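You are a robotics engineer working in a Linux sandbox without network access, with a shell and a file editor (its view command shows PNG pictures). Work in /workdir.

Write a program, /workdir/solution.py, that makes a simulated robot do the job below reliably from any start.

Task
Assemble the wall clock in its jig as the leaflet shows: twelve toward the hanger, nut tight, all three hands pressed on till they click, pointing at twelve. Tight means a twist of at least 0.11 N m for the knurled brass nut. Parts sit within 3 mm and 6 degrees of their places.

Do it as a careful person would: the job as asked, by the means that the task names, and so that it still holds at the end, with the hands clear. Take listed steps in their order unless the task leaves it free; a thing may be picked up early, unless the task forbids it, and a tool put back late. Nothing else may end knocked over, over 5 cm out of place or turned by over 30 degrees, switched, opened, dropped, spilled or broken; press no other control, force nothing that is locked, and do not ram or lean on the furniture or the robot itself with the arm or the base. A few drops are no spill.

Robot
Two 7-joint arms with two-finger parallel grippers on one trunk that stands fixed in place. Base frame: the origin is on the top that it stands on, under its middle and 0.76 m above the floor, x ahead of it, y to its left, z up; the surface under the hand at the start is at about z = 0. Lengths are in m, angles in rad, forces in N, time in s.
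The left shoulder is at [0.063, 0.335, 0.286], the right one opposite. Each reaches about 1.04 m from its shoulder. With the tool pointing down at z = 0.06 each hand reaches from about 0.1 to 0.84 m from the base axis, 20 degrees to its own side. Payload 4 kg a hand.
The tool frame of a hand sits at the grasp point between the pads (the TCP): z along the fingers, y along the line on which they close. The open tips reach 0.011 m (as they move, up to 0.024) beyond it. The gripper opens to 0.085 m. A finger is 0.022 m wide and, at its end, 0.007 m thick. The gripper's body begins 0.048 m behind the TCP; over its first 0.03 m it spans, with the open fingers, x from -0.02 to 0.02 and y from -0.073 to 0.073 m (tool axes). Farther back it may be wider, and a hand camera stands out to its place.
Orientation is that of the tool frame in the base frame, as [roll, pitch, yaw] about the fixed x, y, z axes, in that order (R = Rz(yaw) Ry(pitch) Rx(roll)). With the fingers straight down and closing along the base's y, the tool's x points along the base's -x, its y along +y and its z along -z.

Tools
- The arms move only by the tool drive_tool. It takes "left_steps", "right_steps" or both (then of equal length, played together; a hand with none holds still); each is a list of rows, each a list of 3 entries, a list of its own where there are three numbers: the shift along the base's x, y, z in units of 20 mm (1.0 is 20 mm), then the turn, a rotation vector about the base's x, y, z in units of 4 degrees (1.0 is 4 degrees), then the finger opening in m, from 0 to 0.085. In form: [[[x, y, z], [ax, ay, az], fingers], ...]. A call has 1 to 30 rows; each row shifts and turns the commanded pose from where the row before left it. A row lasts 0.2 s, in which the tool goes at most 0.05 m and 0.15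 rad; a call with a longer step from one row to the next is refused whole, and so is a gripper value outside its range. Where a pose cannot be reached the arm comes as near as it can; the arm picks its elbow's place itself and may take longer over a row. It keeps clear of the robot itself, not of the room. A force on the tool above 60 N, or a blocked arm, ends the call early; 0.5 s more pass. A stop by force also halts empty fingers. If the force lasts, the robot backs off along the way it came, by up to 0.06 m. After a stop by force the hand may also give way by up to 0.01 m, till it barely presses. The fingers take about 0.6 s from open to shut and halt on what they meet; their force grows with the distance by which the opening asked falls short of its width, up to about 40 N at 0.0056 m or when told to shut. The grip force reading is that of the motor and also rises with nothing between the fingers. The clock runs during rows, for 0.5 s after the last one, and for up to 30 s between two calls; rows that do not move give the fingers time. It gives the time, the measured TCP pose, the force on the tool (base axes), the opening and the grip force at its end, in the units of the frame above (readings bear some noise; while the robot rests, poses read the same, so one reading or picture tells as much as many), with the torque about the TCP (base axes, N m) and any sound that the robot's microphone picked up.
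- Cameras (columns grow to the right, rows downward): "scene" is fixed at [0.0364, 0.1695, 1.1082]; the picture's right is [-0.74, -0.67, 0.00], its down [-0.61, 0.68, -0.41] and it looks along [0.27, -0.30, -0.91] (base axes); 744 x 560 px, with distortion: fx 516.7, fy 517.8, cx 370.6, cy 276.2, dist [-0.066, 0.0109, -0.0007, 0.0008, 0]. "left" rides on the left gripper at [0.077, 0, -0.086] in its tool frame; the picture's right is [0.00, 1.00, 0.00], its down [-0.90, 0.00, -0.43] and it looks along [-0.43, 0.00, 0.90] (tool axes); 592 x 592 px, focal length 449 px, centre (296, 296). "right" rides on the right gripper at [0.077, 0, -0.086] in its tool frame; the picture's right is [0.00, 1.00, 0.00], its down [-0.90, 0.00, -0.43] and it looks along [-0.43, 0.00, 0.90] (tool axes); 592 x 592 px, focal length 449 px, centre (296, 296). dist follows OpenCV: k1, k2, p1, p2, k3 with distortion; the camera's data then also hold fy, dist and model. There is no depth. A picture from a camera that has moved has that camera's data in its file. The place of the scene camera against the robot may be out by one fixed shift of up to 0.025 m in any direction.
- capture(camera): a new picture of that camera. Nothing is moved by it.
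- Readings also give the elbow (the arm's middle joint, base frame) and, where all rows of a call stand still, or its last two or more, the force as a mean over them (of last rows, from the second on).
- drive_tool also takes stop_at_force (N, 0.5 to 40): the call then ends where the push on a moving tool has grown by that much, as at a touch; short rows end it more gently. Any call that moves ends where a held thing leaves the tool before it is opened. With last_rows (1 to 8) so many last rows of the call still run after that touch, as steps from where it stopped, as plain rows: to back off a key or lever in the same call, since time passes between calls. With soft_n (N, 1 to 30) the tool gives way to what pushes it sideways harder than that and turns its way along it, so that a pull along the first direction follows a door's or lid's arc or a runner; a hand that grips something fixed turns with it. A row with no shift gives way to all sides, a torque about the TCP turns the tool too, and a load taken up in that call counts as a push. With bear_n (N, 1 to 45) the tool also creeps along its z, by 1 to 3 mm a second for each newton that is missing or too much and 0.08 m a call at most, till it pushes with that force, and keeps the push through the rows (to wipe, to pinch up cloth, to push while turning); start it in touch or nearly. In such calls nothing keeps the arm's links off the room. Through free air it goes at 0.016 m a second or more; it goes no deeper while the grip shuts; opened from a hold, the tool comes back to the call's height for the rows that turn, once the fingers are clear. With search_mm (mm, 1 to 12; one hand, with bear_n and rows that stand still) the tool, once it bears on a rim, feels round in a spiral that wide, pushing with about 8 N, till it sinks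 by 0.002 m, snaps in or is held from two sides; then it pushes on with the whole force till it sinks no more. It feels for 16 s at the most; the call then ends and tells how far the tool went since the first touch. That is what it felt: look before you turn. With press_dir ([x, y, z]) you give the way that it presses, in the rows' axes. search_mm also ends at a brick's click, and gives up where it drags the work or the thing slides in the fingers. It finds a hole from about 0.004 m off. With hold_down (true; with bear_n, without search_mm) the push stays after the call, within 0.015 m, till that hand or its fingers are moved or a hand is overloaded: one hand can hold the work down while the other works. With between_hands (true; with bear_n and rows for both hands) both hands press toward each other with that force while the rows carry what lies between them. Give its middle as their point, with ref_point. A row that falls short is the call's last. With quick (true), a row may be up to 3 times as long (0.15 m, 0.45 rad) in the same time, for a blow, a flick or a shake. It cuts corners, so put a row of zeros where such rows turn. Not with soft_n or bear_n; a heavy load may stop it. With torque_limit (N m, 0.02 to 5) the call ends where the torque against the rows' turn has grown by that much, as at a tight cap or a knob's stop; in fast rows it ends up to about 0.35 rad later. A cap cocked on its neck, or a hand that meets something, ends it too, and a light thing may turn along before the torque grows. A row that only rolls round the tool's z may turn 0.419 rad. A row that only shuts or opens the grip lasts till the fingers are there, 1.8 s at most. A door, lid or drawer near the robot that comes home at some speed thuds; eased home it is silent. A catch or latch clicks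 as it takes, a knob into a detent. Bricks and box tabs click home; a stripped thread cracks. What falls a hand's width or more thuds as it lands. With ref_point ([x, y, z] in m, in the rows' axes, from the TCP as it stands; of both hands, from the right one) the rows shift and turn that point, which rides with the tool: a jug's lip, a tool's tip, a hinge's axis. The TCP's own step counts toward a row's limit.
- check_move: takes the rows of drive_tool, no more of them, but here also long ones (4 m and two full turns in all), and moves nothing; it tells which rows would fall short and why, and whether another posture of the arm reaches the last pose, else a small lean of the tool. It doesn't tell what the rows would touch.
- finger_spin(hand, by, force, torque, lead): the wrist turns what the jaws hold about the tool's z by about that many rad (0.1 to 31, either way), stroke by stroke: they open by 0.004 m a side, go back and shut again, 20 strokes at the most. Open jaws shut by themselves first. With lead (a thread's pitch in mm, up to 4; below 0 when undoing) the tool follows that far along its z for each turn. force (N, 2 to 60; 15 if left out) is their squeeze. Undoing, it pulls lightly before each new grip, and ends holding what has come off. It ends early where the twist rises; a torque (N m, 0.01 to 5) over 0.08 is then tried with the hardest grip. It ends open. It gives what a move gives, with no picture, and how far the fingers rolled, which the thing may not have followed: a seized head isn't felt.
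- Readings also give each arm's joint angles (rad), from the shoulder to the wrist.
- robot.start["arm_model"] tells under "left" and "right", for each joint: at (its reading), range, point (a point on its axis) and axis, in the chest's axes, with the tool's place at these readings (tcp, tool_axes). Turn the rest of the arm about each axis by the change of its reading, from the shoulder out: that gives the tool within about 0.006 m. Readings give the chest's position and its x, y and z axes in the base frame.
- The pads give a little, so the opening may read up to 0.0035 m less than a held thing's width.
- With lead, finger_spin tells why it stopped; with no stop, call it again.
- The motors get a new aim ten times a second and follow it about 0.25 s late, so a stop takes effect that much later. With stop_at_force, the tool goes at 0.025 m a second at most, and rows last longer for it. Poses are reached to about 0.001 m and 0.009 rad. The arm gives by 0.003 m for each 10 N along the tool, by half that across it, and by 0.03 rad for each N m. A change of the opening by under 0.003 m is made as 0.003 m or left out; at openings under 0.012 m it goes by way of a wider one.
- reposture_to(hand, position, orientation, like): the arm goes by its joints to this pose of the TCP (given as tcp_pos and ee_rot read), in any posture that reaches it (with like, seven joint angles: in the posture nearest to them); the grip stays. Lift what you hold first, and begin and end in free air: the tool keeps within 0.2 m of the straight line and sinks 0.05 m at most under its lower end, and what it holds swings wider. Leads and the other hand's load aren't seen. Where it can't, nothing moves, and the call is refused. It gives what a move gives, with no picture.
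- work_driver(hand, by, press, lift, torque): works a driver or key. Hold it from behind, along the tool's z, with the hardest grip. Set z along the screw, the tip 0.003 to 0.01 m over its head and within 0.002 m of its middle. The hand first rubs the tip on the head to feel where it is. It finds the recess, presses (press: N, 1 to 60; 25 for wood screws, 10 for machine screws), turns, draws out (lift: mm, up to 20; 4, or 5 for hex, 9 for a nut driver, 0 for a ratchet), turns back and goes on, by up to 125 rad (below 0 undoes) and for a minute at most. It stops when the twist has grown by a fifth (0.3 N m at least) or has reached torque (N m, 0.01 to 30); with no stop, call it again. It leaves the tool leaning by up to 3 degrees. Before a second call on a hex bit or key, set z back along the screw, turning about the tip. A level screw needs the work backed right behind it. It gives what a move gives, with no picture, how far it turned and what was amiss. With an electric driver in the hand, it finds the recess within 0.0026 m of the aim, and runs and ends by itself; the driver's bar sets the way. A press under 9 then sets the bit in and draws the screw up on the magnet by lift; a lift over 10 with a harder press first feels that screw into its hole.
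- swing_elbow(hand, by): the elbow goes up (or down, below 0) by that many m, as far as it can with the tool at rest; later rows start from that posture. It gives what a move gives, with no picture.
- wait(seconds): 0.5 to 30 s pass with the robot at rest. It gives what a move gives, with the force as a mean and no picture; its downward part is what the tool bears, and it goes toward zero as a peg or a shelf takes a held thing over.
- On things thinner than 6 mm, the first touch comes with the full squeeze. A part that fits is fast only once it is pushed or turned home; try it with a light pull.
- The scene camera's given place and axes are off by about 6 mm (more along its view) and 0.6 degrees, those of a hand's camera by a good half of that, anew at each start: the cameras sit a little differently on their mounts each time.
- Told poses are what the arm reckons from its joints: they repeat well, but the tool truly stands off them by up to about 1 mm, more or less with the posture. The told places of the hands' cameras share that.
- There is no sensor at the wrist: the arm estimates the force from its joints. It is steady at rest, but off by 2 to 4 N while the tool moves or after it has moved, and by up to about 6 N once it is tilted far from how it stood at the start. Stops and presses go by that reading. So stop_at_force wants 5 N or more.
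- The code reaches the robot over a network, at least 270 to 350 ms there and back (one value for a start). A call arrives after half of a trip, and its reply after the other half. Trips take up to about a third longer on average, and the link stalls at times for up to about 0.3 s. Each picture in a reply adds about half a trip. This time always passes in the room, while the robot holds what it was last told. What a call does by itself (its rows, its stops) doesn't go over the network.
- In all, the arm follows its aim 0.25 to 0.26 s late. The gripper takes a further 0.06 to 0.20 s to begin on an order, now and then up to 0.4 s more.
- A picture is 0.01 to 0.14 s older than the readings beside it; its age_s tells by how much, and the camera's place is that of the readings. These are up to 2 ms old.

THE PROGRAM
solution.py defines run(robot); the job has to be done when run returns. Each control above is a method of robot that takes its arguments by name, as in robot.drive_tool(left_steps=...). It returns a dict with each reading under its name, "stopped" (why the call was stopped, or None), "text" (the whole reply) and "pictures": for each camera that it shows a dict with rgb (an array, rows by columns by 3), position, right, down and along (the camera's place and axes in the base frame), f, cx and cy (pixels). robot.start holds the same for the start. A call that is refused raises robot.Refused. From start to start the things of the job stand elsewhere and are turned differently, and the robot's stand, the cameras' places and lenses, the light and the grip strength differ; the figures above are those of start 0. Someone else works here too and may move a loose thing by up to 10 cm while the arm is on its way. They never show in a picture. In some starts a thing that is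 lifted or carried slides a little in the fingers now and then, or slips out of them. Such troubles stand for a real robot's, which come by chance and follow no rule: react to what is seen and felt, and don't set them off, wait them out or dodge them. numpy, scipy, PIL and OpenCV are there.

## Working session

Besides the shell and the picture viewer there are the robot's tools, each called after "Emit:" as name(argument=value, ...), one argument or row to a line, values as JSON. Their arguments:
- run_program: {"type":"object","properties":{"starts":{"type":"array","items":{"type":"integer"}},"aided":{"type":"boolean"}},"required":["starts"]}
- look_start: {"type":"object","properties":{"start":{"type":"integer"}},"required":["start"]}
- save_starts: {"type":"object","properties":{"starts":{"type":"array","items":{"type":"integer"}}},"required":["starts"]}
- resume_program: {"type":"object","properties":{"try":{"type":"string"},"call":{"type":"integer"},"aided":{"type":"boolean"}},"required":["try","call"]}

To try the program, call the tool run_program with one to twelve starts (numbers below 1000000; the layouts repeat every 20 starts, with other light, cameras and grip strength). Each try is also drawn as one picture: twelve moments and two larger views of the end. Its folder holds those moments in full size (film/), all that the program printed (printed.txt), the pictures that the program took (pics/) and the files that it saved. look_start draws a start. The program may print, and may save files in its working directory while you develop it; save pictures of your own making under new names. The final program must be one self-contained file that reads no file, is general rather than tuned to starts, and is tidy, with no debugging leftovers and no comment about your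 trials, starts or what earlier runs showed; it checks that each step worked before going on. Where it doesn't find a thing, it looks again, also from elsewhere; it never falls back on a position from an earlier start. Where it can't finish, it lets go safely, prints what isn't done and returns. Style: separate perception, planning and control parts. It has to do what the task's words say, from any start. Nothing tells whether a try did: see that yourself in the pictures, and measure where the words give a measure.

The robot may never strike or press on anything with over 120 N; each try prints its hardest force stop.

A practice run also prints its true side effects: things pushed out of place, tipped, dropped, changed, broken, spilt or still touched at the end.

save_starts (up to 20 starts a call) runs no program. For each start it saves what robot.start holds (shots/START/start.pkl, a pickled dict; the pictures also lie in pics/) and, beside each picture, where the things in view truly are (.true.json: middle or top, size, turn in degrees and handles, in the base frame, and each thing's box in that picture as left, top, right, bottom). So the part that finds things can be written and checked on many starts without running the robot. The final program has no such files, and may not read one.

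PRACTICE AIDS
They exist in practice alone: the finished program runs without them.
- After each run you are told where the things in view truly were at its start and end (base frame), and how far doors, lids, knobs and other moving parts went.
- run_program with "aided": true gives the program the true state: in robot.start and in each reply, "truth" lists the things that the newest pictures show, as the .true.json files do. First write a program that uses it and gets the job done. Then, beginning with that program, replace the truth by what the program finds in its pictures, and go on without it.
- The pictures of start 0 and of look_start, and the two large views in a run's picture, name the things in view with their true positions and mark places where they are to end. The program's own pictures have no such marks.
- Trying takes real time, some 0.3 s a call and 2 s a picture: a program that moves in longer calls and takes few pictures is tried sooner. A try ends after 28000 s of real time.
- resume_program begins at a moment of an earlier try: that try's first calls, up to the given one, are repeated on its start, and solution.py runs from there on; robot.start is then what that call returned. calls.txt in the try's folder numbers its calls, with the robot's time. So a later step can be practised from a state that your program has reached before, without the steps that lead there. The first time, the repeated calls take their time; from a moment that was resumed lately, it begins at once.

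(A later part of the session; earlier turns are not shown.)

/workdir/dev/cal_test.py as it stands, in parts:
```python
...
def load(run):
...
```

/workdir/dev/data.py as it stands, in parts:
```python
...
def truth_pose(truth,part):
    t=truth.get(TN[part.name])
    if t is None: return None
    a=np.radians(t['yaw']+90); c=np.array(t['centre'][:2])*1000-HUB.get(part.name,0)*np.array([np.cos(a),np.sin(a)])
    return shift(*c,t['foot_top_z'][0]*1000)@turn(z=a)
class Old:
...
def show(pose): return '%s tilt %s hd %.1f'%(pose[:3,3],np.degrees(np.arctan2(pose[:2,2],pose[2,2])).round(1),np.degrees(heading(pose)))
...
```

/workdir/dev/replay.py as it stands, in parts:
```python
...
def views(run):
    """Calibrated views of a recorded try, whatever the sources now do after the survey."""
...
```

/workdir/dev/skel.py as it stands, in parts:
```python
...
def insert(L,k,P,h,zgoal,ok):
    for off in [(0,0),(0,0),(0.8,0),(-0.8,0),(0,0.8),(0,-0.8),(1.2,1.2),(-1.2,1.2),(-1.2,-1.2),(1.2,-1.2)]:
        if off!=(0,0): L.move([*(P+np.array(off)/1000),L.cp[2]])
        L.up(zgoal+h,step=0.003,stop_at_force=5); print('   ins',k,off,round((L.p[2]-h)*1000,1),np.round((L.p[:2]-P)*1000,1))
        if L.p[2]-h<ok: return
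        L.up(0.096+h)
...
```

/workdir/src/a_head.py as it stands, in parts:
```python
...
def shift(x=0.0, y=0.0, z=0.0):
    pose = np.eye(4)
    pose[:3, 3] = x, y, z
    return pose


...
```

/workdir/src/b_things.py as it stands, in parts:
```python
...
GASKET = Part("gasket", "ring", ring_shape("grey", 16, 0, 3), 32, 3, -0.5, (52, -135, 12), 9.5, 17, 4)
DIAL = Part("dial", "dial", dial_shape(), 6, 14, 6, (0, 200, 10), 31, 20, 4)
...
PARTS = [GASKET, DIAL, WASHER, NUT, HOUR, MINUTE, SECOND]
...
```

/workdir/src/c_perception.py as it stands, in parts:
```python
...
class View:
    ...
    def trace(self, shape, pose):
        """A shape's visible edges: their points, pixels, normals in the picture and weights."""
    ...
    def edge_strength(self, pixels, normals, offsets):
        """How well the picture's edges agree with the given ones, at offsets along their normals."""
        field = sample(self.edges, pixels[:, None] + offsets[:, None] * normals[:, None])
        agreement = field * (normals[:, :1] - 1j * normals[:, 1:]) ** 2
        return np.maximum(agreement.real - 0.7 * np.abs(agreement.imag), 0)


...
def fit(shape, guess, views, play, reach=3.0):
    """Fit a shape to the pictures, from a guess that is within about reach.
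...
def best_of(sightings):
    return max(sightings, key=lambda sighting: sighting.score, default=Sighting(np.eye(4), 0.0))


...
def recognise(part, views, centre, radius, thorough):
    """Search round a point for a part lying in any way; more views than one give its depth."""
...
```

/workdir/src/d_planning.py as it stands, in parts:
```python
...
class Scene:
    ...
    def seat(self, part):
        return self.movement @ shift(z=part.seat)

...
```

```bash
cd /workdir && cat dev/mk.sh dev/tail.py dev/hooks.py dev/replay.py dev/data.py
```

```text
#!/bin/bash
cd /workdir
if [ "$1" = final ]; then cat src/*.py > solution.py; else cat src/*.py dev/tail.py $@ dev/hooks.py > solution.py; fi
python -m py_compile solution.py && wc -l solution.py


# ---------------------------------------------------------------- development logging
import pickle, time, traceback
np.set_printoptions(precision=1, suppress=True, linewidth=250)
_TN={'gasket':'rubber gasket','dial':'berry clock dial','washer':'steel washer','nut':'knurled brass nut','hour hand':'hour hand','minute hand':'minute hand','second hand':'second hand'}
_HUB={'hour hand':17.5,'minute hand':28,'second hand':28.5}
_LOG=[]; _TRUTH={}; _CTX={'clock':0,'pics':0}
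def _show(p): return '%s t%s h%.1f'%(p[:3,3],np.degrees(np.arctan2(p[:2,2],p[2,2])).round(),np.degrees(heading(p)))
def _say(*a): print('[%d c%d p%d]'%(_CTX['clock'],len(_LOG),_CTX['pics']),*a)
class _Spy:
    def __init__(s,r): s._r=r; s.start=r.start; s.Refused=r.Refused
    def __getattr__(s,n):
        def f(**kw):
            r=getattr(s._r,n)(**kw); keep={k:v for k,v in r.items() if k!='pictures'}
            keep['pictures']={k:dict(v,rgb=cv2.imencode('.png',v['rgb'])[1]) for k,v in (r.get('pictures') or {}).items()}
            _CTX['pics']+=len(keep['pictures']); _CTX['clock']=r.get('clock',_CTX['clock']); _LOG.append((n,kw,keep))
            for t in r.get('truth') or []: _TRUTH[t['name']]=t
            if n!='capture':
                ex=[l for l in r['text'].split('\n') if not l.startswith(('left_','right_','chest','clock','left joints','right joints','stopped'))]
                if ex or (r['stopped'] and 'as much as was asked' not in r['stopped']): _say('  !!',n,r['stopped'],ex,r['left_tcp_pos'],r['left_width'],np.round(r['left_joint angles'],1) if n=='finger_spin' else '')
            return r
        return f
def _wrap(owner,name,fn):
    old=getattr(owner,name) if owner is not None else globals()[name]
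    def new(*a,**k):
        r=old(*a,**k)
        try: fn(r,*a,**k)
        except Exception: traceback.print_exc()
        return r
    setattr(owner,name,new) if owner is not None else globals().__setitem__(name,new)
def _tr(part):
    t=_TRUTH.get(_TN[part.name])
    if not t or 'foot_top_z' not in t: return ''
    a=np.radians(t['yaw']+90); c=np.array(t['centre'][:2])*1000-_HUB.get(part.name,0)*np.array([np.cos(a),np.sin(a)])
    return ' TRUE %s z%.0f h%.0f t%s'%(c,t['foot_top_z'][0]*1000,t['yaw']+90,t['tilt'])
_wrap(Lookout,'survey',lambda r,s:_say('survey mov',_show(s.scene.movement),'board h%.2f'%np.degrees(heading(s.scene.board)),'datum %.2f'%s.arm.datum,'mount',(s.camera.mount-CAMERA_MOUNT)[:3,3],'off',np.mean(s.arm.offsets,0),'cast',s.camera.cast*100))
_wrap(None,'calibrate',lambda r,*a:r[1]>0.1 and _say('calib %.3f'%r[1]))
_wrap(Lookout,'measure_shaft',lambda r,s,a:_say('shaft',s.scene.movement[:2,3]))
_wrap(Lookout,'confirm',lambda r,s,p,pose,v:_say(' confirm',p.name,len(v),(_show(r.pose)+' %.2f'%r.score) if r else None,_tr(p)) if (not r or len(v)==1 or p is NUT) else None)
_wrap(Lookout,'inspect',lambda r,s,p,pl:_say(' inspect',p.name,_show(r[0].pose),'%.2f'%r[0].score,_tr(p)))
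_wrap(Lookout,'check_held',lambda r,s,p,h:np.linalg.norm(step_between(h,r)*[1,1,1,20,20,20])>0.8 and _say(' held',p.name,step_between(h,r)[:3],np.degrees(step_between(h,r)[3:]),_tr(p)))
_wrap(None,'plan_grasp',lambda r,sc,p,*a:(not r or r.cost>0.5) and _say(' grasp',p.name,r and (r.tool[:3,3],np.degrees(np.hstack(bearing_and_lean(r.tool))),'cost %.1f open %.0f spare %.1f'%(r.cost,r.opening,r.spare),r.site,r.by_faces)))
_wrap(Arm,'feel',lambda r,s,g,f,*a:r>1 and _say('  feel',f,'short %.1f'%r,'F',s.reply['left_force']))
_wrap(None,'plan_set_down',lambda r,sc,p,h,*a:_say(' set down',_show(r@h),np.degrees(np.hstack(bearing_and_lean(r)))))
_run=run
def run(robot):
    try: _run(_Spy(robot))
    except Exception: traceback.print_exc(file=__import__('sys').stdout)
    _say('end cpu %.0f'%time.process_time())
    pickle.dump((dict(robot.start,pictures={}),_LOG),open('log.pkl','wb'))
from data import *
class End(Exception): pass
class Fake:
    class Refused(Exception): pass
    def __init__(s,run,upto=None):
        s.start,s.log=pickle.load(open(glob.glob('/workdir/runs/%s/log.pkl'%run)[0],'rb')); s.i=0; s.upto=upto or len(s.log); s.truth={}
    def __getattr__(s,n):
        def f(**kw):
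            if s.i>=s.upto or s.log[s.i][0]!=n: raise End('%d %s'%(s.i,n))
            r=dict(s.log[s.i][2]); s.i+=1
            r['pictures']={k:dict(v,rgb=cv2.imdecode(v['rgb'],1)) for k,v in r['pictures'].items()}
            for t in r.get('truth') or []: s.truth[t['name']]=t
            return r
        return f
def replay(run,upto=None,check=False):
    """Re-run the current sources on a recorded try. Returns assembler, views."""
    R=Fake(run,upto); A=S.Assembler(R); V=[]
    old=A.arm.photograph
    def ph(c):
        v=old(c); v.name='p%d c%d'%(len(V)+1,R.i); v.truth=dict(R.truth); V.append(v); return v
    A.arm.photograph=ph
    try: A.assemble()
    except (End,S.Trouble,S.Setback) as e: print('replay ended:',repr(e))
    return A,V
def views(run):
    """Calibrated views of a recorded try, whatever the sources now do after the survey."""
    R=Fake(run); A=S.Assembler(R)
    try: S.stow_right_arm(R); A.arm.go_home(); A.eyes.survey()
    except Exception as e: print('survey',repr(e))
    V=[None]; w=85
    for i,(n,kw,r) in enumerate(R.log):
        w=r.get('left_width',w/1000)*1000
        if n=='capture':
            p=r['pictures']['left']; told=shift(*1000*np.array(p['position'])); told[:3,:3]=Rotation.from_matrix(np.c_[p['right'],p['down'],p['along']]).as_matrix()
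            V.append((p,shift(z=A.arm.datum)@told@inverse(CAMERA_MOUNT),w,r.get('truth')))
    def get(k):
        p,T,w,t=V[k]; v=View(dict(p,rgb=cv2.imdecode(p['rgb'],1)),T,w,A.eyes.camera); v.name='p%d'%k; v.truth={x['name']:x for x in t or []}; return v
    return A,get
import sys,pickle,glob,numpy as np,cv2,types
sys.path.insert(0,'/workdir/dev')
def build(parts=None):
    return ''.join(open(f).read() for f in sorted(glob.glob('/workdir/src/*.py')))
S=types.ModuleType('S'); sys.modules['S']=S; exec(compile(build(),'sol','exec'),S.__dict__)
globals().update({k:v for k,v in S.__dict__.items() if not k.startswith('__')})
np.set_printoptions(precision=2,suppress=True,linewidth=250)
import cal_test
np.set_printoptions(precision=1,suppress=True,linewidth=250)
TN={'gasket':'rubber gasket','dial':'berry clock dial','washer':'steel washer','nut':'knurled brass nut','hour hand':'hour hand','minute hand':'minute hand','second hand':'second hand'}
HUB={'hour hand':17.5,'minute hand':28,'second hand':28.5}
def truth_pose(truth,part):
    t=truth.get(TN[part.name])
    if t is None: return None
    a=np.radians(t['yaw']+90); c=np.array(t['centre'][:2])*1000-HUB.get(part.name,0)*np.array([np.cos(a),np.sin(a)])
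    return shift(*c,t['foot_top_z'][0]*1000)@turn(z=a)
class Old:
    def __init__(s,run):
        s.L,b=cal_test.load('/workdir/runs/'+run); x=cal_test.calib(s.L,'camb',verbose=False); x[:3]*=1000
        s.cam=Camera(); s.cam.mount=CAMERA_MOUNT@shift(*x[:3])@turn(*x[3:]); s.c={}; s.x=x
        s.B=np.array(s.L[0]['truth']['clock movement']['centre'][:2])*1000-[13,0]
    def rec(s,n): return s.L[n] if isinstance(n,int) else next(d for d in s.L if d['name'][3:]==n)
    def __getitem__(s,n):
        d=s.rec(n)
        if d['name'] not in s.c:
            C=d['camb'].copy(); C[:3,3]*=1000
            v=View(dict(d['pic'],rgb=cv2.imread(d['file'])[:,:,::-1]),C@inverse(CAMERA_MOUNT),d['w']*1000,s.cam); v.truth=d['truth']; v.name=d['name']; s.c[d['name']]=v
        return s.c[d['name']]
def show(pose): return '%s tilt %s hd %.1f'%(pose[:3,3],np.degrees(np.arctan2(pose[:2,2],pose[2,2])).round(1),np.degrees(heading(pose)))
def draw(v,shape,pose,size=300,half=None,gamma=0.6):
    pts,px,n,w,_=v.trace(shape,pose)
    if len(px)==0: return np.zeros((size,size,3),np.uint8)
    c=(px.min(0)+px.max(0))/2; half=half or (px.max(0)-px.min(0)).max()/2+10; k=size/2/half
    im=cv2.warpAffine((255*(v.rgb[:,:,::-1]/255)**gamma).astype(np.uint8),np.array([[-k,0,size/2+k*c[0]],[0,-k,size/2+k*c[1]]]),(size,size),flags=cv2.INTER_CUBIC)
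    st=v.edge_strength(px,n,np.array([-.6,0,.6])).max(1)
    for p,s in zip(px,st): cv2.circle(im,tuple(np.rint((size/2-k*(p-c))*16).astype(int)),14,(0,255,0) if s>0.35 else (255,0,255),-1,cv2.LINE_AA,4)
    cv2.putText(im,getattr(v,'name',''),(2,12),0,0.4,(0,255,255),1)
    return im
def sheet(ims,cols,out='/workdir/view/a.png'):
    ims=list(ims)
    while len(ims)%cols: ims.append(np.zeros_like(ims[0]))
    cv2.imwrite(out,np.vstack([np.hstack(ims[i:i+cols]) for i in range(0,len(ims),cols)]))
```

```bash
cd /workdir && ls runs runs/015_start113 | head -60; head -40 runs/015_start113/printed.txt | cut -c1-260
```

```text
runs:
002_start9
003_start1
004_start1
005_start2
006_start0
007_start1
008_start1
009_start1
010_start1
011_start1
012_start100
012_start101
012_start102
012_start103
012_start105
012_start113
013_start100
013_start102
013_start103
013_start113
014_start113
015_start113

runs/015_start113:
calls.txt
film
film.png
log.pkl
pics
printed.txt
solution.py
[14 c6 p1]   feel 5 short 11.9 F [-0.9, 0.7, 0.9]
[17 c8 p1]   feel 5 short 12.0 F [-0.7, 0.1, 0.5]
[61 c32 p12] survey mov [305.2  28.1  40. ] t[0. 0.] h-0.0 board h0.03 datum 0.07 mount [ 4.6 -1.1 -6.9] off [ 0.  -1.7 -0.2] cast [2.5 5.6]
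[65 c34 p13]  confirm gasket 1 [ 356.6 -107.    52.7] t[ 0. -0.] h0.1 0.63  TRUE [ 357. -105.] z52 h0 t0
[74 c41 p15]  held gasket [-0.8 -0.4 -0.1] [ 3.9 -0.7 -0.1]  TRUE [ 357. -106.] z61 h0 t5
[85 c45 p16]   feel 5 short 2.1 F [-0.7, 1.0, 2.0]
[90 c49 p17]  confirm gasket 1 None  TRUE [305.  29.] z57 h0 t0
[111 c57 p21]  inspect gasket [313.2  -0.8  59.5] t[ 9. 90.] h102.0 0.38  TRUE [305.  29.] z57 h0 t0
[111 c57 p21]  grasp gasket (array([313.2,   0.7,  82.3]), array([-20.,   0.,  -0.]), 'cost 8.2 open 17 spare 8.0', array([0. , 0. , 1.5]), np.True_)
[120 c60 p22]  confirm gasket 4 None  TRUE [305.  29.] z57 h0 t0
gasket: it is no longer where it was; trying again
[127 c65 p23]  confirm gasket 1 [313.   -1.2  61.4] t[-118.   90.] h-117.0 0.64  TRUE [305.  29.] z57 h0 t0
[127 c65 p23]  grasp gasket (array([313. ,   0.3,  84.2]), array([-20.,   0.,  -0.]), 'cost 8.2 open 17 spare 8.0', array([0. , 0. , 1.5]), np.True_)
[130 c67 p24]  confirm gasket 2 None  TRUE [305.  29.] z57 h0 t0
gasket: it is no longer where it was; trying again
[136 c72 p25]  confirm gasket 1 [313.9  -1.1  59.3] t[47. 90.] h113.3 0.66  TRUE [305.  29.] z57 h0 t0
[136 c72 p25]  grasp gasket (array([313.9,   0.4,  82.1]), array([-20.,   0.,  -0.]), 'cost 8.2 open 17 spare 8.0', array([0. , 0. , 1.5]), np.True_)
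[140 c74 p26]  confirm gasket 2 None  TRUE [305.  29.] z57 h0 t0
gasket: it is no longer where it was; trying again
[147 c79 p27]  confirm gasket 1 [313.4  -1.   61.2] t[ 9. 90.] h119.4 0.68  TRUE [305.  29.] z57 h0 t0
[147 c79 p27]  grasp gasket (array([313.4,   0.5,  83.9]), array([-20.,   0.,  -0.]), 'cost 8.2 open 17 spare 8.0', array([0. , 0. , 1.5]), np.True_)
[150 c81 p28]  confirm gasket 2 None  TRUE [305.  29.] z57 h0 t0
gasket: it is no longer where it was; trying again
[157 c86 p29]  confirm gasket 1 [313.4  -1.2  61. ] t[-54.  90.] h114.9 0.69  TRUE [305.  29.] z57 h0 t0
[157 c86 p29]  grasp gasket (array([313.4,   0.3,  83.8]), array([-20.,   0.,  -0.]), 'cost 8.2 open 17 spare 8.0', array([0. , 0. , 1.5]), np.True_)
[159 c88 p30]  confirm gasket 2 None  TRUE [305.  29.] z57 h0 t0
gasket: it is no longer where it was; trying again
[166 c93 p31]  confirm gasket 1 [314.2  -0.9  58.8] t[35. 90.] h131.8 0.69  TRUE [305.  29.] z57 h0 t0
[166 c93 p31]  grasp gasket (array([314.2,   0.6,  81.6]), array([-20.,   0.,  -0.]), 'cost 8.2 open 17 spare 8.0', array([0. , 0. , 1.5]), np.True_)
[169 c95 p32]  confirm gasket 2 None  TRUE [305.  29.] z57 h0 t0
gasket: it is no longer where it was; trying again
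[176 c100 p33]  confirm gasket 1 [314.9  -1.   56.8] t[-105.   90.] h-110.4 0.67  TRUE [305.  29.] z57 h0 t0
[176 c100 p33]  grasp gasket (array([314.9,   0.5,  80.3]), array([-20.,   0.,  -0.]), 'cost 8.6 open 17 spare 7.2', array([0. , 0. , 1.5]), np.True_)
[178 c102 p34]  confirm gasket 2 None  TRUE [305.  29.] z57 h0 t0
gasket: it is no longer where it was; trying again
[186 c107 p35]  confirm gasket 1 [315.6  -1.   54.7] t[-121.   90.] h-102.1 0.66  TRUE [305.  29.] z57 h0 t0
[186 c107 p35]  grasp gasket (array([315.6,   0.5,  80.3]), array([-10.,   0.,  -0.]), 'cost 9.5 open 17 spare 5.2', array([0. , 0. , 1.5]), np.True_)
[188 c109 p36]  confirm gasket 2 None  TRUE [305.  29.] z57 h0 t0
gasket: it is no longer where it was; trying again
[196 c114 p37]  confirm gasket 1 [315.1  -1.   56.6] t[-75.  90.] h131.2 0.66  TRUE [305.  29.] z57 h0 t0
```

View /workdir/start0/pics/000_scene.png

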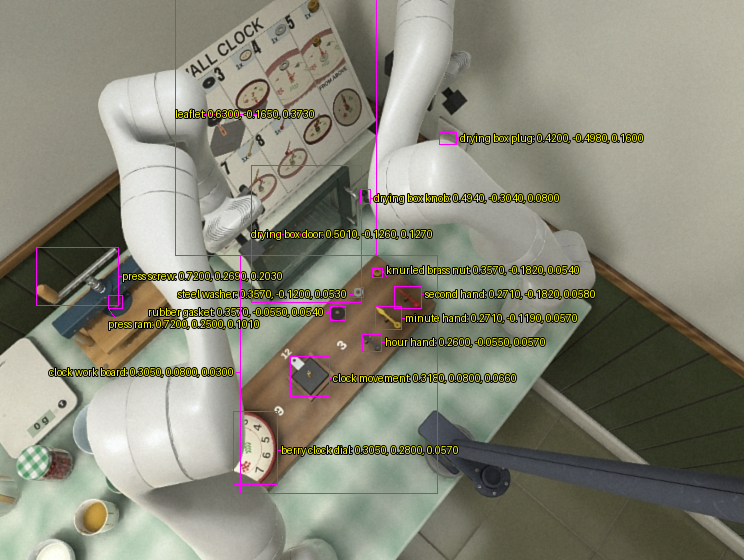

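```bash
cd /workdir && cat dev/t5.py dev/t6.py dev/t7.py dev/t8.py; python - <<'E'
import sys; sys.path.insert(0,'dev')
from data import *
for r in ['013_start113','013_start100','013_start102','013_start103']:
    O=Old(r); print(r,[d['name'][3:] for d in O.L])
E
```

```text
from data import *
import time
ims=[]
for run in ['013_start113','013_start102','013_start100','013_start103']:
    D=Old(run); print(run)
    for p in PARTS:
        k=p.name.split()[0]
        try: vs=[D['right'],D[k+'_above'],D[k+'_near']] if p is not DIAL else [D[2],D[3],D[5]]; g=D[k+'_grip']; 
        except StopIteration: continue
        T=truth_pose(vs[0].truth,p)
        r=fit(p.shape,T@shift(1,-1,1),vs,(5,5,1,3,10)); H=inverse(g.tool)@r.pose; H[1,3]=0 if p is not DIAL else H[1,3]
        s=''
        for n in ['_grip','_lift','_over','_in']:
            try: v=D[k+n]
            except StopIteration: continue
            if v.opening<3: continue
            q=fit(p.shape,v.tool@H,[v],(1.5,1,0.5,5,5)); h=inverse(v.tool@H)@q.pose
            s+=' |%s %.2f'%(show(h).replace('tilt ','').replace('hd ',''),q.score)
            if n=='_over' and run in('013_start113','013_start102'): ims.append(draw(v,p.shape,q.pose))
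        print('%-7s'%k,(inverse(T)@r.pose)[:3,3].round(1),s)
    vs=[D['shaft'],D['shaft_top']]; T=shift(*D.B,40); M=movement_shape(False)
    r=fit(M,T@shift(1,1),vs,(5,5,.5,.1,10)); print('mov',show(inverse(T)@r.pose),r.score); ims+=[draw(vs[0],M,r.pose)]
    for n,a in [('gasket_done',20),('dial_done',25),('washer_done',27),('nut_done',35)]:
        try: v=D[n]
        except StopIteration: continue
        M=shaft_shape(a); q=fit(M,r.pose,[v],(1,1,.2,.1,1),1.0); print('   ',n,(inverse(T)@q.pose)[:3,3],'%.2f'%q.score)
        if run=='013_start113': ims.append(draw(v,M,q.pose))
sheet(ims,6)
from data import *
import time
ims=[]
def go(shape,v,c,rad,att,cell=0.8,count=4,vs=None):
    t=time.time(); hits=scan(shape,v,np.array(c,float),rad,att,cell,count); t1=time.time()-t
    R=[fit(shape,h,vs or [v],(5,5,3,8,10),3*cell) for h in hits]
    print(v.name,'%.1fs'%t1,' | '.join('%s %.2f'%(show(r.pose),r.score) for r in R))
    r=max(R,key=lambda r:r.score); ims.append(draw(v,shape,r.pose))
yaws=lambda n:[turn(z=a) for a in np.arange(n)*2*np.pi/n]
for run in ['013_start113','013_start102','013_start100']:
    D=Old(run); D.cam.mount=CAMERA_MOUNT; print(run,D.B)
    go(movement_shape(True),D['overview'],(280,80,40),130,yaws(48),1.0,3)
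    go(DIAL.shape,D['left'],(*(D.B+(0,200)),50),100,yaws(48),1.2,3)
D=Old('013_start100'); go(WASHER.shape,D['washer_lost'],(*(D.B+(0,-100)),41),100,yaws(1))
D=Old('013_start103'); go(NUT.shape,D['nut_lost'],(*(D.B+(0,-50)),41),100,yaws(1))
D=Old('013_start102'); att=[y@turn(x=r) for y in yaws(48) for r in (0,np.pi/2,-np.pi/2,np.pi)]
go(MINUTE.shape,D['minute_lost'],(*(D.B+(0,-100)),45),100,att,count=8,vs=[D['minute_lost'],D[57]])
D=Old('013_start113')
for p in PARTS:
    if p is DIAL: continue
    go(p.shape,D['right'],(*(D.B+(0,-190)),52),100,yaws(48 if p.kind=='hand' else 1),count=3)
    go(p.shape,D['dial_done'],(*(D.B+(0,0)),65),70,yaws(48 if p.kind=='hand' else 1),count=2)
sheet(ims,7)
from data import *
import time
ims=[]
for run in ['013_start113','013_start102','013_start100','013_start103']:
    D=Old(run); old=D.cam.mount; D.cam.mount=CAMERA_MOUNT; t=time.time()
    r=recognise(DIAL,[D['left']],np.r_[D.B+(10,190),50],60,False); print(run,show(r.pose),r.score,time.time()-t)
    vs=[D[i] for i in range(2,8)]; t=time.time()
    face,e=calibrate(D.cam,vs,shift(*r.pose[:2,3],55)); print(' cal',face[:3,3],'%.3f'%e,(D.cam.mount-old)[:3,3],np.degrees(step_between(old,D.cam.mount)[3:]),time.time()-t)
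    d=fit(DIAL.shape,face@shift(z=-5),vs,(8,8,.3,.5,1),8); d=fit(DIAL.shape,d.pose,vs,(8,8,.3,.5,1),2)
    M=twelve_mark_shape(); p=turned_to_match(M,d.pose,vs[:2]); q=fit(M,p,vs,(.01,.01,.01,.01,5)); print(' dial',show(q.pose),d.score,q.score,time.time()-t)
    P=printed_dial(vs[0],q.pose); print(len(P.edges),colour_cast(vs[0],q.pose)*100)
    for n in ['left','dial_grip','dial_over','dial_done']:
        v=D[n]; T=shift(z=face[2,3]-55)@truth_pose(v.truth,DIAL); f=fit(P,T,[v],(3,3,3,3,5)); print('   ',n,show(inverse(T)@f.pose),'%.2f'%f.score)
        if run=='013_start102': ims.append(draw(v,P,f.pose,450))
    t=time.time(); print('   turned',np.degrees(heading(turned_to_match(P,q.pose@turn(z=1),[D['left']]))),time.time()-t)
sheet(ims,4)
from replay import *
A,get=views('015_start113'); sc=A.eyes.scene
ims=[]
for k in range(13,25):
    v=get(k); T=sc.seat(GASKET) if k>16 else sc.poses[GASKET]
    if k in(15,16): T=v.tool@DOWN; T=T@shift(z=-22.4)
    r=fit(GASKET.shape,T,[v],(2,2,.7,2,6),2.5); print(k,'%.2f %.2f'%(match(GASKET.shape,T,[v]),r.score)); ims.append(draw(v,GASKET.shape,T))
sheet(ims,6)
013_start113 ['overview', 'left', 'cal', 'cal', 'cal', 'cal', 'cal', 'cal', 'shaft', 'shaft_top', 'right', 'gasket_above', 'gasket_near', 'gasket_grip', 'gasket_lift', 'gasket_over', 'gasket_in', 'gasket_done', 'dial_above', 'dial_near', 'dial_grip', 'dial_lift', 'dial_over', 'dial_in', 'dial_done', 'washer_above', 'washer_near', 'washer_grip', 'washer_lift', 'washer_over', 'washer_in', 'washer_done', 'nut_above', 'nut_near', 'nut_grip', 'nut_lift', 'nut_over', 'nut_in', 'nut_spin', 'nut_spin', 'nut_spin', 'nut_spin', 'nut_done', 'hour_above', 'hour_near', 'hour_grip', 'hour_lift', 'hour_over', 'hour_in', 'hour_loose', 'hour_done', 'minute_above', 'minute_near', 'minute_grip',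 'minute_lift', 'minute_over', 'minute_in', 'minute_loose', 'minute_done', 'second_above', 'second_near', 'second_grip', 'second_lift', 'second_over', 'second_in', 'second_loose', 'second_done', 'end']
013_start100 ['overview', 'left', 'cal', 'cal', 'cal', 'cal', 'cal', 'cal', 'shaft', 'shaft_top', 'right', 'gasket_above', 'gasket_near', 'gasket_grip', 'gasket_lift', 'gasket_over', 'gasket_in', 'gasket_done', 'dial_above', 'dial_near', 'dial_grip', 'dial_lift', 'dial_over', 'dial_in', 'dial_done', 'washer_above', 'washer_near', 'washer_grip', 'washer_lift', 'washer_over', 'washer_lost', 'washer_above', 'washer_near', 'washer_grip', 'washer_lift', 'washer_lost', 'washer_above', 'washer_near', 'washer_grip', 'washer_lift', 'washer_lost', 'washer_above', 'washer_near', 'washer_grip', 'washer_lift', 'washer_lost']
013_start102 ['overview', 'left', 'cal', 'cal', 'cal', 'cal', 'cal', 'cal', 'shaft', 'shaft_top', 'right', 'gasket_above', 'gasket_near', 'gasket_grip', 'gasket_lift', 'gasket_over', 'gasket_in', 'gasket_done', 'dial_above', 'dial_near', 'dial_grip', 'dial_lift', 'dial_over', 'dial_in', 'dial_done', 'washer_above', 'washer_near', 'washer_grip', 'washer_lift', 'washer_over', 'washer_in', 'washer_done', 'nut_above', 'nut_near', 'nut_grip', 'nut_lift', 'nut_over', 'nut_in', 'nut_spin', 'nut_spin', 'nut_spin', 'nut_spin', 'nut_done', 'hour_above', 'hour_near', 'hour_grip', 'hour_lift', 'hour_over', 'hour_in', 'hour_loose', 'hour_done', 'minute_above', 'minute_near', 'minute_grip', 'minute_lift', 'minute_over', 'minute_lost', 'minute_above', 'minute_near', 'minute_grip', 'minute_lift', 'minute_lost', 'minute_above', 'minute_near', 'minute_grip', 'minute_lift', 'minute_lost', 'minute_above', 'minute_near', 'minute_grip', 'minute_lift', 'minute_lost']
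013_start103 ['overview', 'left', 'cal', 'cal', 'cal', 'cal', 'cal', 'cal', 'shaft', 'shaft_top', 'right', 'gasket_above', 'gasket_near', 'gasket_grip', 'gasket_lift', 'gasket_over', 'gasket_in', 'gasket_done', 'dial_above', 'dial_near', 'dial_grip', 'dial_lift', 'dial_over', 'dial_in', 'dial_done', 'washer_above', 'washer_near', 'washer_grip', 'washer_lift', 'washer_over', 'washer_in', 'washer_done', 'nut_above', 'nut_near', 'nut_grip', 'nut_lift', 'nut_over', 'nut_lost', 'nut_above', 'nut_near', 'nut_grip', 'nut_lift', 'nut_lost', 'nut_above', 'nut_near', 'nut_grip', 'nut_lift', 'nut_lost', 'nut_above', 'nut_near', 'nut_grip', 'nut_lift', 'nut_lost']
```

```bash
cd /workdir && cat > dev/t9.py <<'E'
from replay import *
import scipy.linalg as sl
def parts(shape,pose,v):
    pts,px,n,w,share=v.trace(shape,pose)
    if len(w)<5: return '--'
    s=v.edge_strength(px,n,np.linspace(-.6,.6,5)).max(1)
    E=(n.T*w)@n; F=(n.T*w*s)@n
    return '%.2f/%.2f'%(w@s/w.sum(),sl.eigh(F,E+1e-6*np.eye(2))[0][0])
for run in ['013_start113','013_start102','013_start100']:
    D=Old(run); print(run)
    for p in PARTS:
        k=p.name.split()[0]
        if p is DIAL: continue
        s=''
        for n in ['_above','_near','_lift','_over','_in','_loose','_done','_lost']:
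            try: v=D[k+n]
            except StopIteration: continue
            T=truth_pose(v.truth,p)
            if T is None: continue
            r=best_of([fit(p.shape,T@shift(x,y,z),[v],(3,3,1,4,6)) for x,y,z in [(0,0,0),(1.5,0,0),(-1.5,0,0),(0,1.5,0),(0,-1.5,0)]])
            s+=' %s %s'%(n,parts(p.shape,r.pose,v))
        print('%-7s'%k,s)
A,get=views('015_start113'); sc=A.eyes.scene
for k in range(17,22):
    v=get(k); r=fit(GASKET.shape,sc.seat(GASKET),[v],(2,2,.7,2,6),2.5); print(k,parts(GASKET.shape,r.pose,v),end=' | ')
    r=recognise(GASKET,[v],np.array([313,0,57.]),20,True); print(show(r.pose),parts(GASKET.shape,r.pose,v))
E
python dev/t9.py
```

```text
013_start113
gasket   _above 0.57/0.56 _near 0.62/0.59 _lift 0.64/0.58 _over 0.56/0.54 _in 0.42/0.36 _done 0.32/0.24
washer   _above 0.75/0.74 _near 0.75/0.73 _lift 0.71/0.64 _over 0.60/0.56 _in 0.39/0.36 _done 0.62/0.58
nut      _above 0.63/0.58 _near 0.71/0.65 _lift 0.66/0.52 _over 0.47/0.43 _in 0.64/0.61 _done 0.51/0.48
hour     _above 0.53/0.49 _near 0.59/0.55 _lift 0.58/0.55 _over 0.43/0.41 _in 0.51/0.44 _loose 0.52/0.43 _done 0.58/0.49
minute   _above 0.71/0.67 _near 0.71/0.71 _lift 0.61/0.56 _over 0.55/0.47 _in 0.60/0.55 _loose 0.58/0.56 _done 0.56/0.50
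second   _above 0.84/0.74 _near 0.83/0.80 _lift 0.77/0.65 _over 0.62/0.48 _in 0.66/0.64 _loose 0.60/0.59 _done 0.63/0.62
013_start102
gasket   _above 0.60/0.58 _near 0.63/0.61 _lift 0.65/0.58 _over 0.56/0.55 _in 0.39/0.33 _done 0.31/0.24
washer   _above 0.75/0.73 _near 0.74/0.72 _lift 0.68/0.58 _over 0.61/0.57 _in 0.39/0.36 _done 0.60/0.55
nut      _above 0.65/0.60 _near 0.67/0.60 _lift 0.68/0.56 _over 0.51/0.45 _in 0.62/0.59 _done 0.56/0.55
hour     _above 0.56/0.53 _near 0.61/0.59 _lift 0.60/0.57 _over 0.47/0.44 _in 0.44/0.38 _loose 0.48/0.40 _done 0.58/0.47
minute   _above 0.72/0.68 _near 0.72/0.71 _lift 0.62/0.56 _over 0.06/0.02 _lost 0.04/0.01
second  
013_start100
gasket   _above 0.56/0.53 _near 0.59/0.56 _lift 0.65/0.59 _over 0.57/0.56 _in 0.41/0.37 _done 0.31/0.26
washer   _above 0.72/0.70 _near 0.72/0.69 _lift 0.69/0.61 _over 0.77/0.76 _lost 0.71/0.69
nut     
hour    
minute  
second  
17 0.30/0.26 | [313.7   5.2  58.3] tilt [ 17.8 -85.5] hd -91.1 0.33/0.31
18 0.25/0.21 | [297.1   2.2  51.5] tilt [  1.2 -83.9] hd -90.1 0.72/0.00
19 0.49/0.47 | [302.7  -0.8  57.2] tilt [32.8 89.7] hd 89.5 0.77/0.00
20 0.51/0.47 | [295.9  -0.   55.7] tilt [-28.5  83.6] hd 87.6 0.33/0.28
21 0.55/0.54 | [291.6   2.5  57.6] tilt [19.3 88.9] hd 85.3 0.24/0.18
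```

```bash
cd /workdir && python - <<'E'
import json
t=json.load(open('shots/0/pics/000_scene.true.json')) if __import__('os').path.exists('shots/0/pics/000_scene.true.json') else None
import glob
if t is None: t=json.load(open(glob.glob('shots/*/**/*scene*.true.json',recursive=True)[0]))
for x in (t if isinstance(t,list) else t.get('things',t)): print(str(x)[:420])
E
```

```text
{'name': 'rubber gasket', 'centre': [0.357, -0.055, 0.054], 'size': [0.032, 0.032, 0.003], 'yaw': -90.0, 'tilt': 0, 'foot_top_z': [0.052, 0.055], 'box': [330, 306, 345, 320]}
{'name': 'berry clock dial', 'centre': [0.305, 0.28, 0.057], 'size': [0.15, 0.15, 0.014], 'yaw': -55.0, 'tilt': 0, 'foot_top_z': [0.05, 0.064], 'box': [233, 411, 277, 484]}
{'name': 'steel washer', 'centre': [0.357, -0.12, 0.053], 'size': [0.022, 0.022, 0.002], 'yaw': -90.0, 'tilt': 0, 'foot_top_z': [0.052, 0.054], 'box': [353, 287, 363, 297]}
{'name': 'knurled brass nut', 'centre': [0.357, -0.182, 0.054], 'size': [0.02, 0.02, 0.008], 'yaw': -90.0, 'tilt': 0, 'foot_top_z': [0.05, 0.058], 'box': [372, 268, 382, 277]}
{'name': 'hour hand', 'centre': [0.26, -0.055, 0.057], 'size': [0.015, 0.049, 0.006], 'yaw': -90.0, 'tilt': 0, 'foot_top_z': [0.054, 0.06], 'box': [362, 334, 381, 351]}
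{'name': 'minute hand', 'centre': [0.271, -0.119, 0.057], 'size': [0.014, 0.07, 0.006], 'yaw': -90.0, 'tilt': 0, 'foot_top_z': [0.054, 0.06], 'box': [375, 306, 401, 329]}
{'name': 'second hand', 'centre': [0.271, -0.182, 0.058], 'size': [0.014, 0.071, 0.008], 'yaw': -90.0, 'tilt': 0, 'foot_top_z': [0.054, 0.062], 'box': [394, 286, 421, 308]}
{'name': 'drying box plug', 'centre': [0.42, -0.498, 0.16], 'size': [0.036, 0.04, 0.043], 'yaw': 180.0, 'tilt': 90, 'foot_top_z': [0.14, 0.18], 'box': [439, 132, 456, 144]}
{'name': 'leaflet', 'centre': [0.63, -0.165, 0.373], 'size': [0.42, 0.193, 0.265], 'yaw': -90.0, 'tilt': 0, 'foot_top_z': [0.24, 0.505], 'box': [175, -21, 376, 255]}
{'name': 'drying box knob', 'centre': [0.494, -0.304, 0.08], 'handles': [[0.49, -0.304, 0.08]], 'moves': 'turns', 'axis': [1.0, 0.0, 0.0], 'pivot': [0.51, -0.304, 0.08], 'now': -35.0, 'shut_open': [-35.0, 35.0], 'box': [360, 189, 370, 203]}
{'name': 'drying box door', 'centre': [0.501, -0.126, 0.127], 'handles': [[0.46, -0.236, 0.127]], 'moves': 'turns', 'axis': [0.0, 0.0, -1.0], 'pivot': [0.496, 0.018, 0.016], 'now': 0.0, 'shut_open': [0.0, 110.0], 'box': [251, 165, 361, 302]}
{'name': 'drying box cord', 'centre': [0.471, -0.44, 0.031], 'corners': [[0.57, -0.351, 0.04], [0.57, -0.351, 0.04], [0.412, -0.484, 0.038], [0.417, -0.487, 0.088]], 'top_z': 0.13}
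{'name': 'clock movement', 'centre': [0.318, 0.08, 0.066], 'size': [0.056, 0.082, 0.052], 'yaw': -90.0, 'tilt': 0, 'foot_top_z': [0.04, 0.092], 'box': [290, 356, 329, 396]}
{'name': 'press screw', 'centre': [0.72, 0.269, 0.203], 'handles': [[0.72, 0.316, 0.245]], 'moves': 'turns', 'axis': [0.0, 0.0, -1.0], 'pivot': [0.72, 0.25, 0.06], 'now': 0.0, 'shut_open': [0.0, 1620.0], 'box': [36, 247, 118, 305]}
{'name': 'clock work board', 'centre': [0.305, 0.08, 0.03], 'size': [0.6, 0.18, 0.059], 'yaw': -90.0, 'tilt': 0, 'foot_top_z': [0.0, 0.059], 'box': [240, 255, 437, 493]}
{'name': 'press ram', 'centre': [0.72, 0.25, 0.101], 'moves': 'slides', 'axis': [0.0, 0.0, -1.0], 'now': 0.0, 'shut_open': [0.0, 0.036], 'box': [108, 295, 122, 308]}
```

```bash
cd /workdir && cat dev/skel.py | sed -n 60,149p
```

```text
    def grip(s,w): return s.drive([[[0,0,0],[0,0,0],w]]*2)
    def snap(s, name):
        r=s.robot.capture(camera=s.side); pic=dict(r['pictures'][s.side])
        name='%02d_%s'%(len(LOG),name)
        cv2.imwrite(name+'.png',pic.pop('rgb')[:,:,::-1])
        LOG.append(dict(name=name,pic=pic,p=s.p,R=s.R,cp=s.cp,truth={t['name']:t for t in r.get('truth') or []},w=s.width,q=s.r[s.side+'_joint angles'],elbow=s.r[s.side+'_elbow']))
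        pickle.dump(LOG,open('log.pkl','wb')); note(r,name)
def where(k):
    t=KNOWN[NAMES[k]]; a=np.radians(t['yaw']+90); c=np.array(t['centre'][:2])
    return c-HUB.get(k,0)*np.array([np.cos(a),np.sin(a)]),a,t['foot_top_z'][0]
def pick(L,k,dz,dia,wgrip):
    for attempt in range(3):
        c,a,z=where(k); a=a if k in HUB or k=='dial' else 0.0
        off=0.072*np.array([np.sin(a),-np.cos(a)]) if k=='dial' else 0
        L.up(max(L.cp[2],0.135)); L.move([*(c+off),0.135],rz(a)@DOWN,w=0.085 if k=='dial' else 0.06); L.snap(k+'_above')
        c2,a2,z=where(k)
        if np.linalg.norm(c2-c)>0.003: print('MOVED',k,c,c2); continue
        L.move([*(c+off),z+dz+tip(dia)+0.016],w=dia+0.016); L.snap(k+'_near')
        c2,a2,z=where(k)
        if np.linalg.norm(c2-c)>0.003: print('MOVED late',k,c,c2); continue
        L.up(z+dz+tip(dia),step=0.005,stop_at_force=8)
        L.grip(wgrip); L.log(k+' gripped'); L.snap(k+'_grip')
        h=L.p[2]-z
        L.up(L.cp[2]+0.012,step=0.004); L.up(0.098+h); L.snap(k+'_lift')
        if L.width>dia-0.004: return h
        L.log('LOST'); L.grip(0.06); L.up(0.25); L.snap(k+'_lost')
    raise SystemExit
def inhand(L,k,B):
    t=LOG[-1]['truth'].get(NAMES[k])
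    if t is None: return B
    a=np.radians(t['yaw']+90); c=np.array(t['centre'][:2])-HUB.get(k,0)*np.array([np.cos(a),np.sin(a)])
    print('   in hand',k,np.round((c-L.p[:2])*1000,1),t['yaw'],t['tilt'],np.round((t['foot_top_z'][0]-L.p[2])*1000,1),L.width)
    return c-L.p[:2]
def insert(L,k,P,h,zgoal,ok):
    for off in [(0,0),(0,0),(0.8,0),(-0.8,0),(0,0.8),(0,-0.8),(1.2,1.2),(-1.2,1.2),(-1.2,-1.2),(1.2,-1.2)]:
        if off!=(0,0): L.move([*(P+np.array(off)/1000),L.cp[2]])
        L.up(zgoal+h,step=0.003,stop_at_force=5); print('   ins',k,off,round((L.p[2]-h)*1000,1),np.round((L.p[:2]-P)*1000,1))
        if L.p[2]-h<ok: return
        L.up(0.096+h)
def fk(start,side,q):
    m=start['arm_model'][side]; p=np.array(m['tcp']); R=np.array(m['tool_axes']).T
    for a,o,d in reversed(list(zip(m['axis'],m['point'],np.array(q)-m['at']))):
        T=Rot.from_rotvec(np.array(a)*d).as_matrix(); p=o+T@(p-o); R=T@R
    C=np.array(start['chest axes']).T
    return start['chest position']+C@p, C@R
def run(robot):
    try: job(robot)
    except SystemExit: print('GAVE UP')
def job(robot):
    note(robot.start,'start')
    L=Arm(robot,'left'); A=Arm(robot,'right')
    q=np.array(robot.start['right_joint angles']); q[1]=0.1*np.sign(q[1]); q[2]=q[0]-0.12; q[3:6]=1.0,0,1.55
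    p,R=fk(robot.start,'right',q)
    A.call('reposture_to',hand='right',position=p.tolist(),orientation=Rot.from_matrix(R).as_euler('xyz').tolist(),like=q.tolist()); A.log('stow'); print(q,A.r['right_joint angles'],A.r['right_elbow'])
    L.call('reposture_to',hand='left',position=[0.25,0.08,0.32],orientation=[np.pi,0,np.pi],like=[0.8,0.2,0,1.6,0,1.3,2.3]); L.log('left'); L.snap('overview')
    B=np.array(KNOWN['clock movement']['centre'])[:2]-[0.013,0]; print('B',B)
    L.move([B[0],B[1]+0.18,0.26],rz(0.2)@DOWN); L.snap('left')
    D=where('dial')[0]
    for dx,dy,z,yaw in [(0.04,0,0.19,15),(0.05,0.03,0.13,20),(0.03,-0.05,0.13,10),(0.02,-0.02,0.13,55),(0.02,0.02,0.14,95),(0.0,-0.02,0.22,70)]:
        L.move([D[0]+dx,D[1]+dy,z],rz(np.radians(yaw))@DOWN); L.snap('cal')
    L.move([B[0]+0.02,B[1],0.135],DOWN); L.snap('shaft')
    L.move([B[0]+0.07,B[1],0.135],DOWN); L.snap('shaft_top')
    L.move([B[0],B[1]-0.19,0.22],DOWN); L.snap('right')
    for k,dz,dia,wg,zgoal,ok in [('gasket',-0.001,0.032,0.028,0.0575,0.062),('dial',0.005,0.006,0,0.057,0.064),('washer',-0.001,0.022,0.0,0.064,0.07),('nut',0.002,0.02,0,0.066,0.0755),
                        ('hour',0.0012,0.014,0,0.073,0.081),('minute',0.0012,0.014,0,0.079,0.087),('second',0.0012,0.014,0,0.085,0.0895)]:
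        for attempt in range(3):
            h=pick(L,k,dz,dia,wg)
            P=B+([0,-0.072] if k=='dial' else 0)
            L.move([*P,0.098+h],DOWN,step=0.03); L.snap(k+'_over')
            if L.width>dia-0.004 and np.linalg.norm(L.cp[:2]-P)<0.003: break
            L.log('LOST in carry'); L.grip(0.085); L.up(0.25); L.snap(k+'_lost')
        else: raise SystemExit
        e=inhand(L,k,B)
        if np.linalg.norm(P+e-B)>0.0015: P=B-e; L.move([*P,L.cp[2]]); L.snap(k+'_over2')
        insert(L,k,P,h,zgoal,ok); L.snap(k+'_in')
        if k=='nut':
            for i in range(5):
                L.call('finger_spin',hand='left',by=[25,9,9,9,9][i],lead=1.0,torque=0.15); L.log('spin'); L.snap('nut_spin')
                if L.r['stopped'] or 'twist' in L.r['text'] or i and abs(zl-L.p[2])<0.0003: break
                zl=L.p[2]
            L.w=L.width
        else: L.grip(dia+0.01 if k!='dial' else 0.022)
        if k in HUB:
            L.move([*B,0.1+tip(0.01)]); L.snap(k+'_loose')
            L.grip(0.008 if k!='second' else 0); 
            if k!='second': L.w=L.width
            L.up(zgoal+0.003+tip(0.01),step=0.003,stop_at_force=5); L.log('touch')
            L.up(L.cp[2]-0.016,step=0.001,stop_at_force=24); L.log('press')
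        L.up(0.135); L.move([B[0]+0.02,B[1],0.135],DOWN,w=0.06); L.snap(k+'_done')
    L.move([*B,0.25]); L.snap('end')
```

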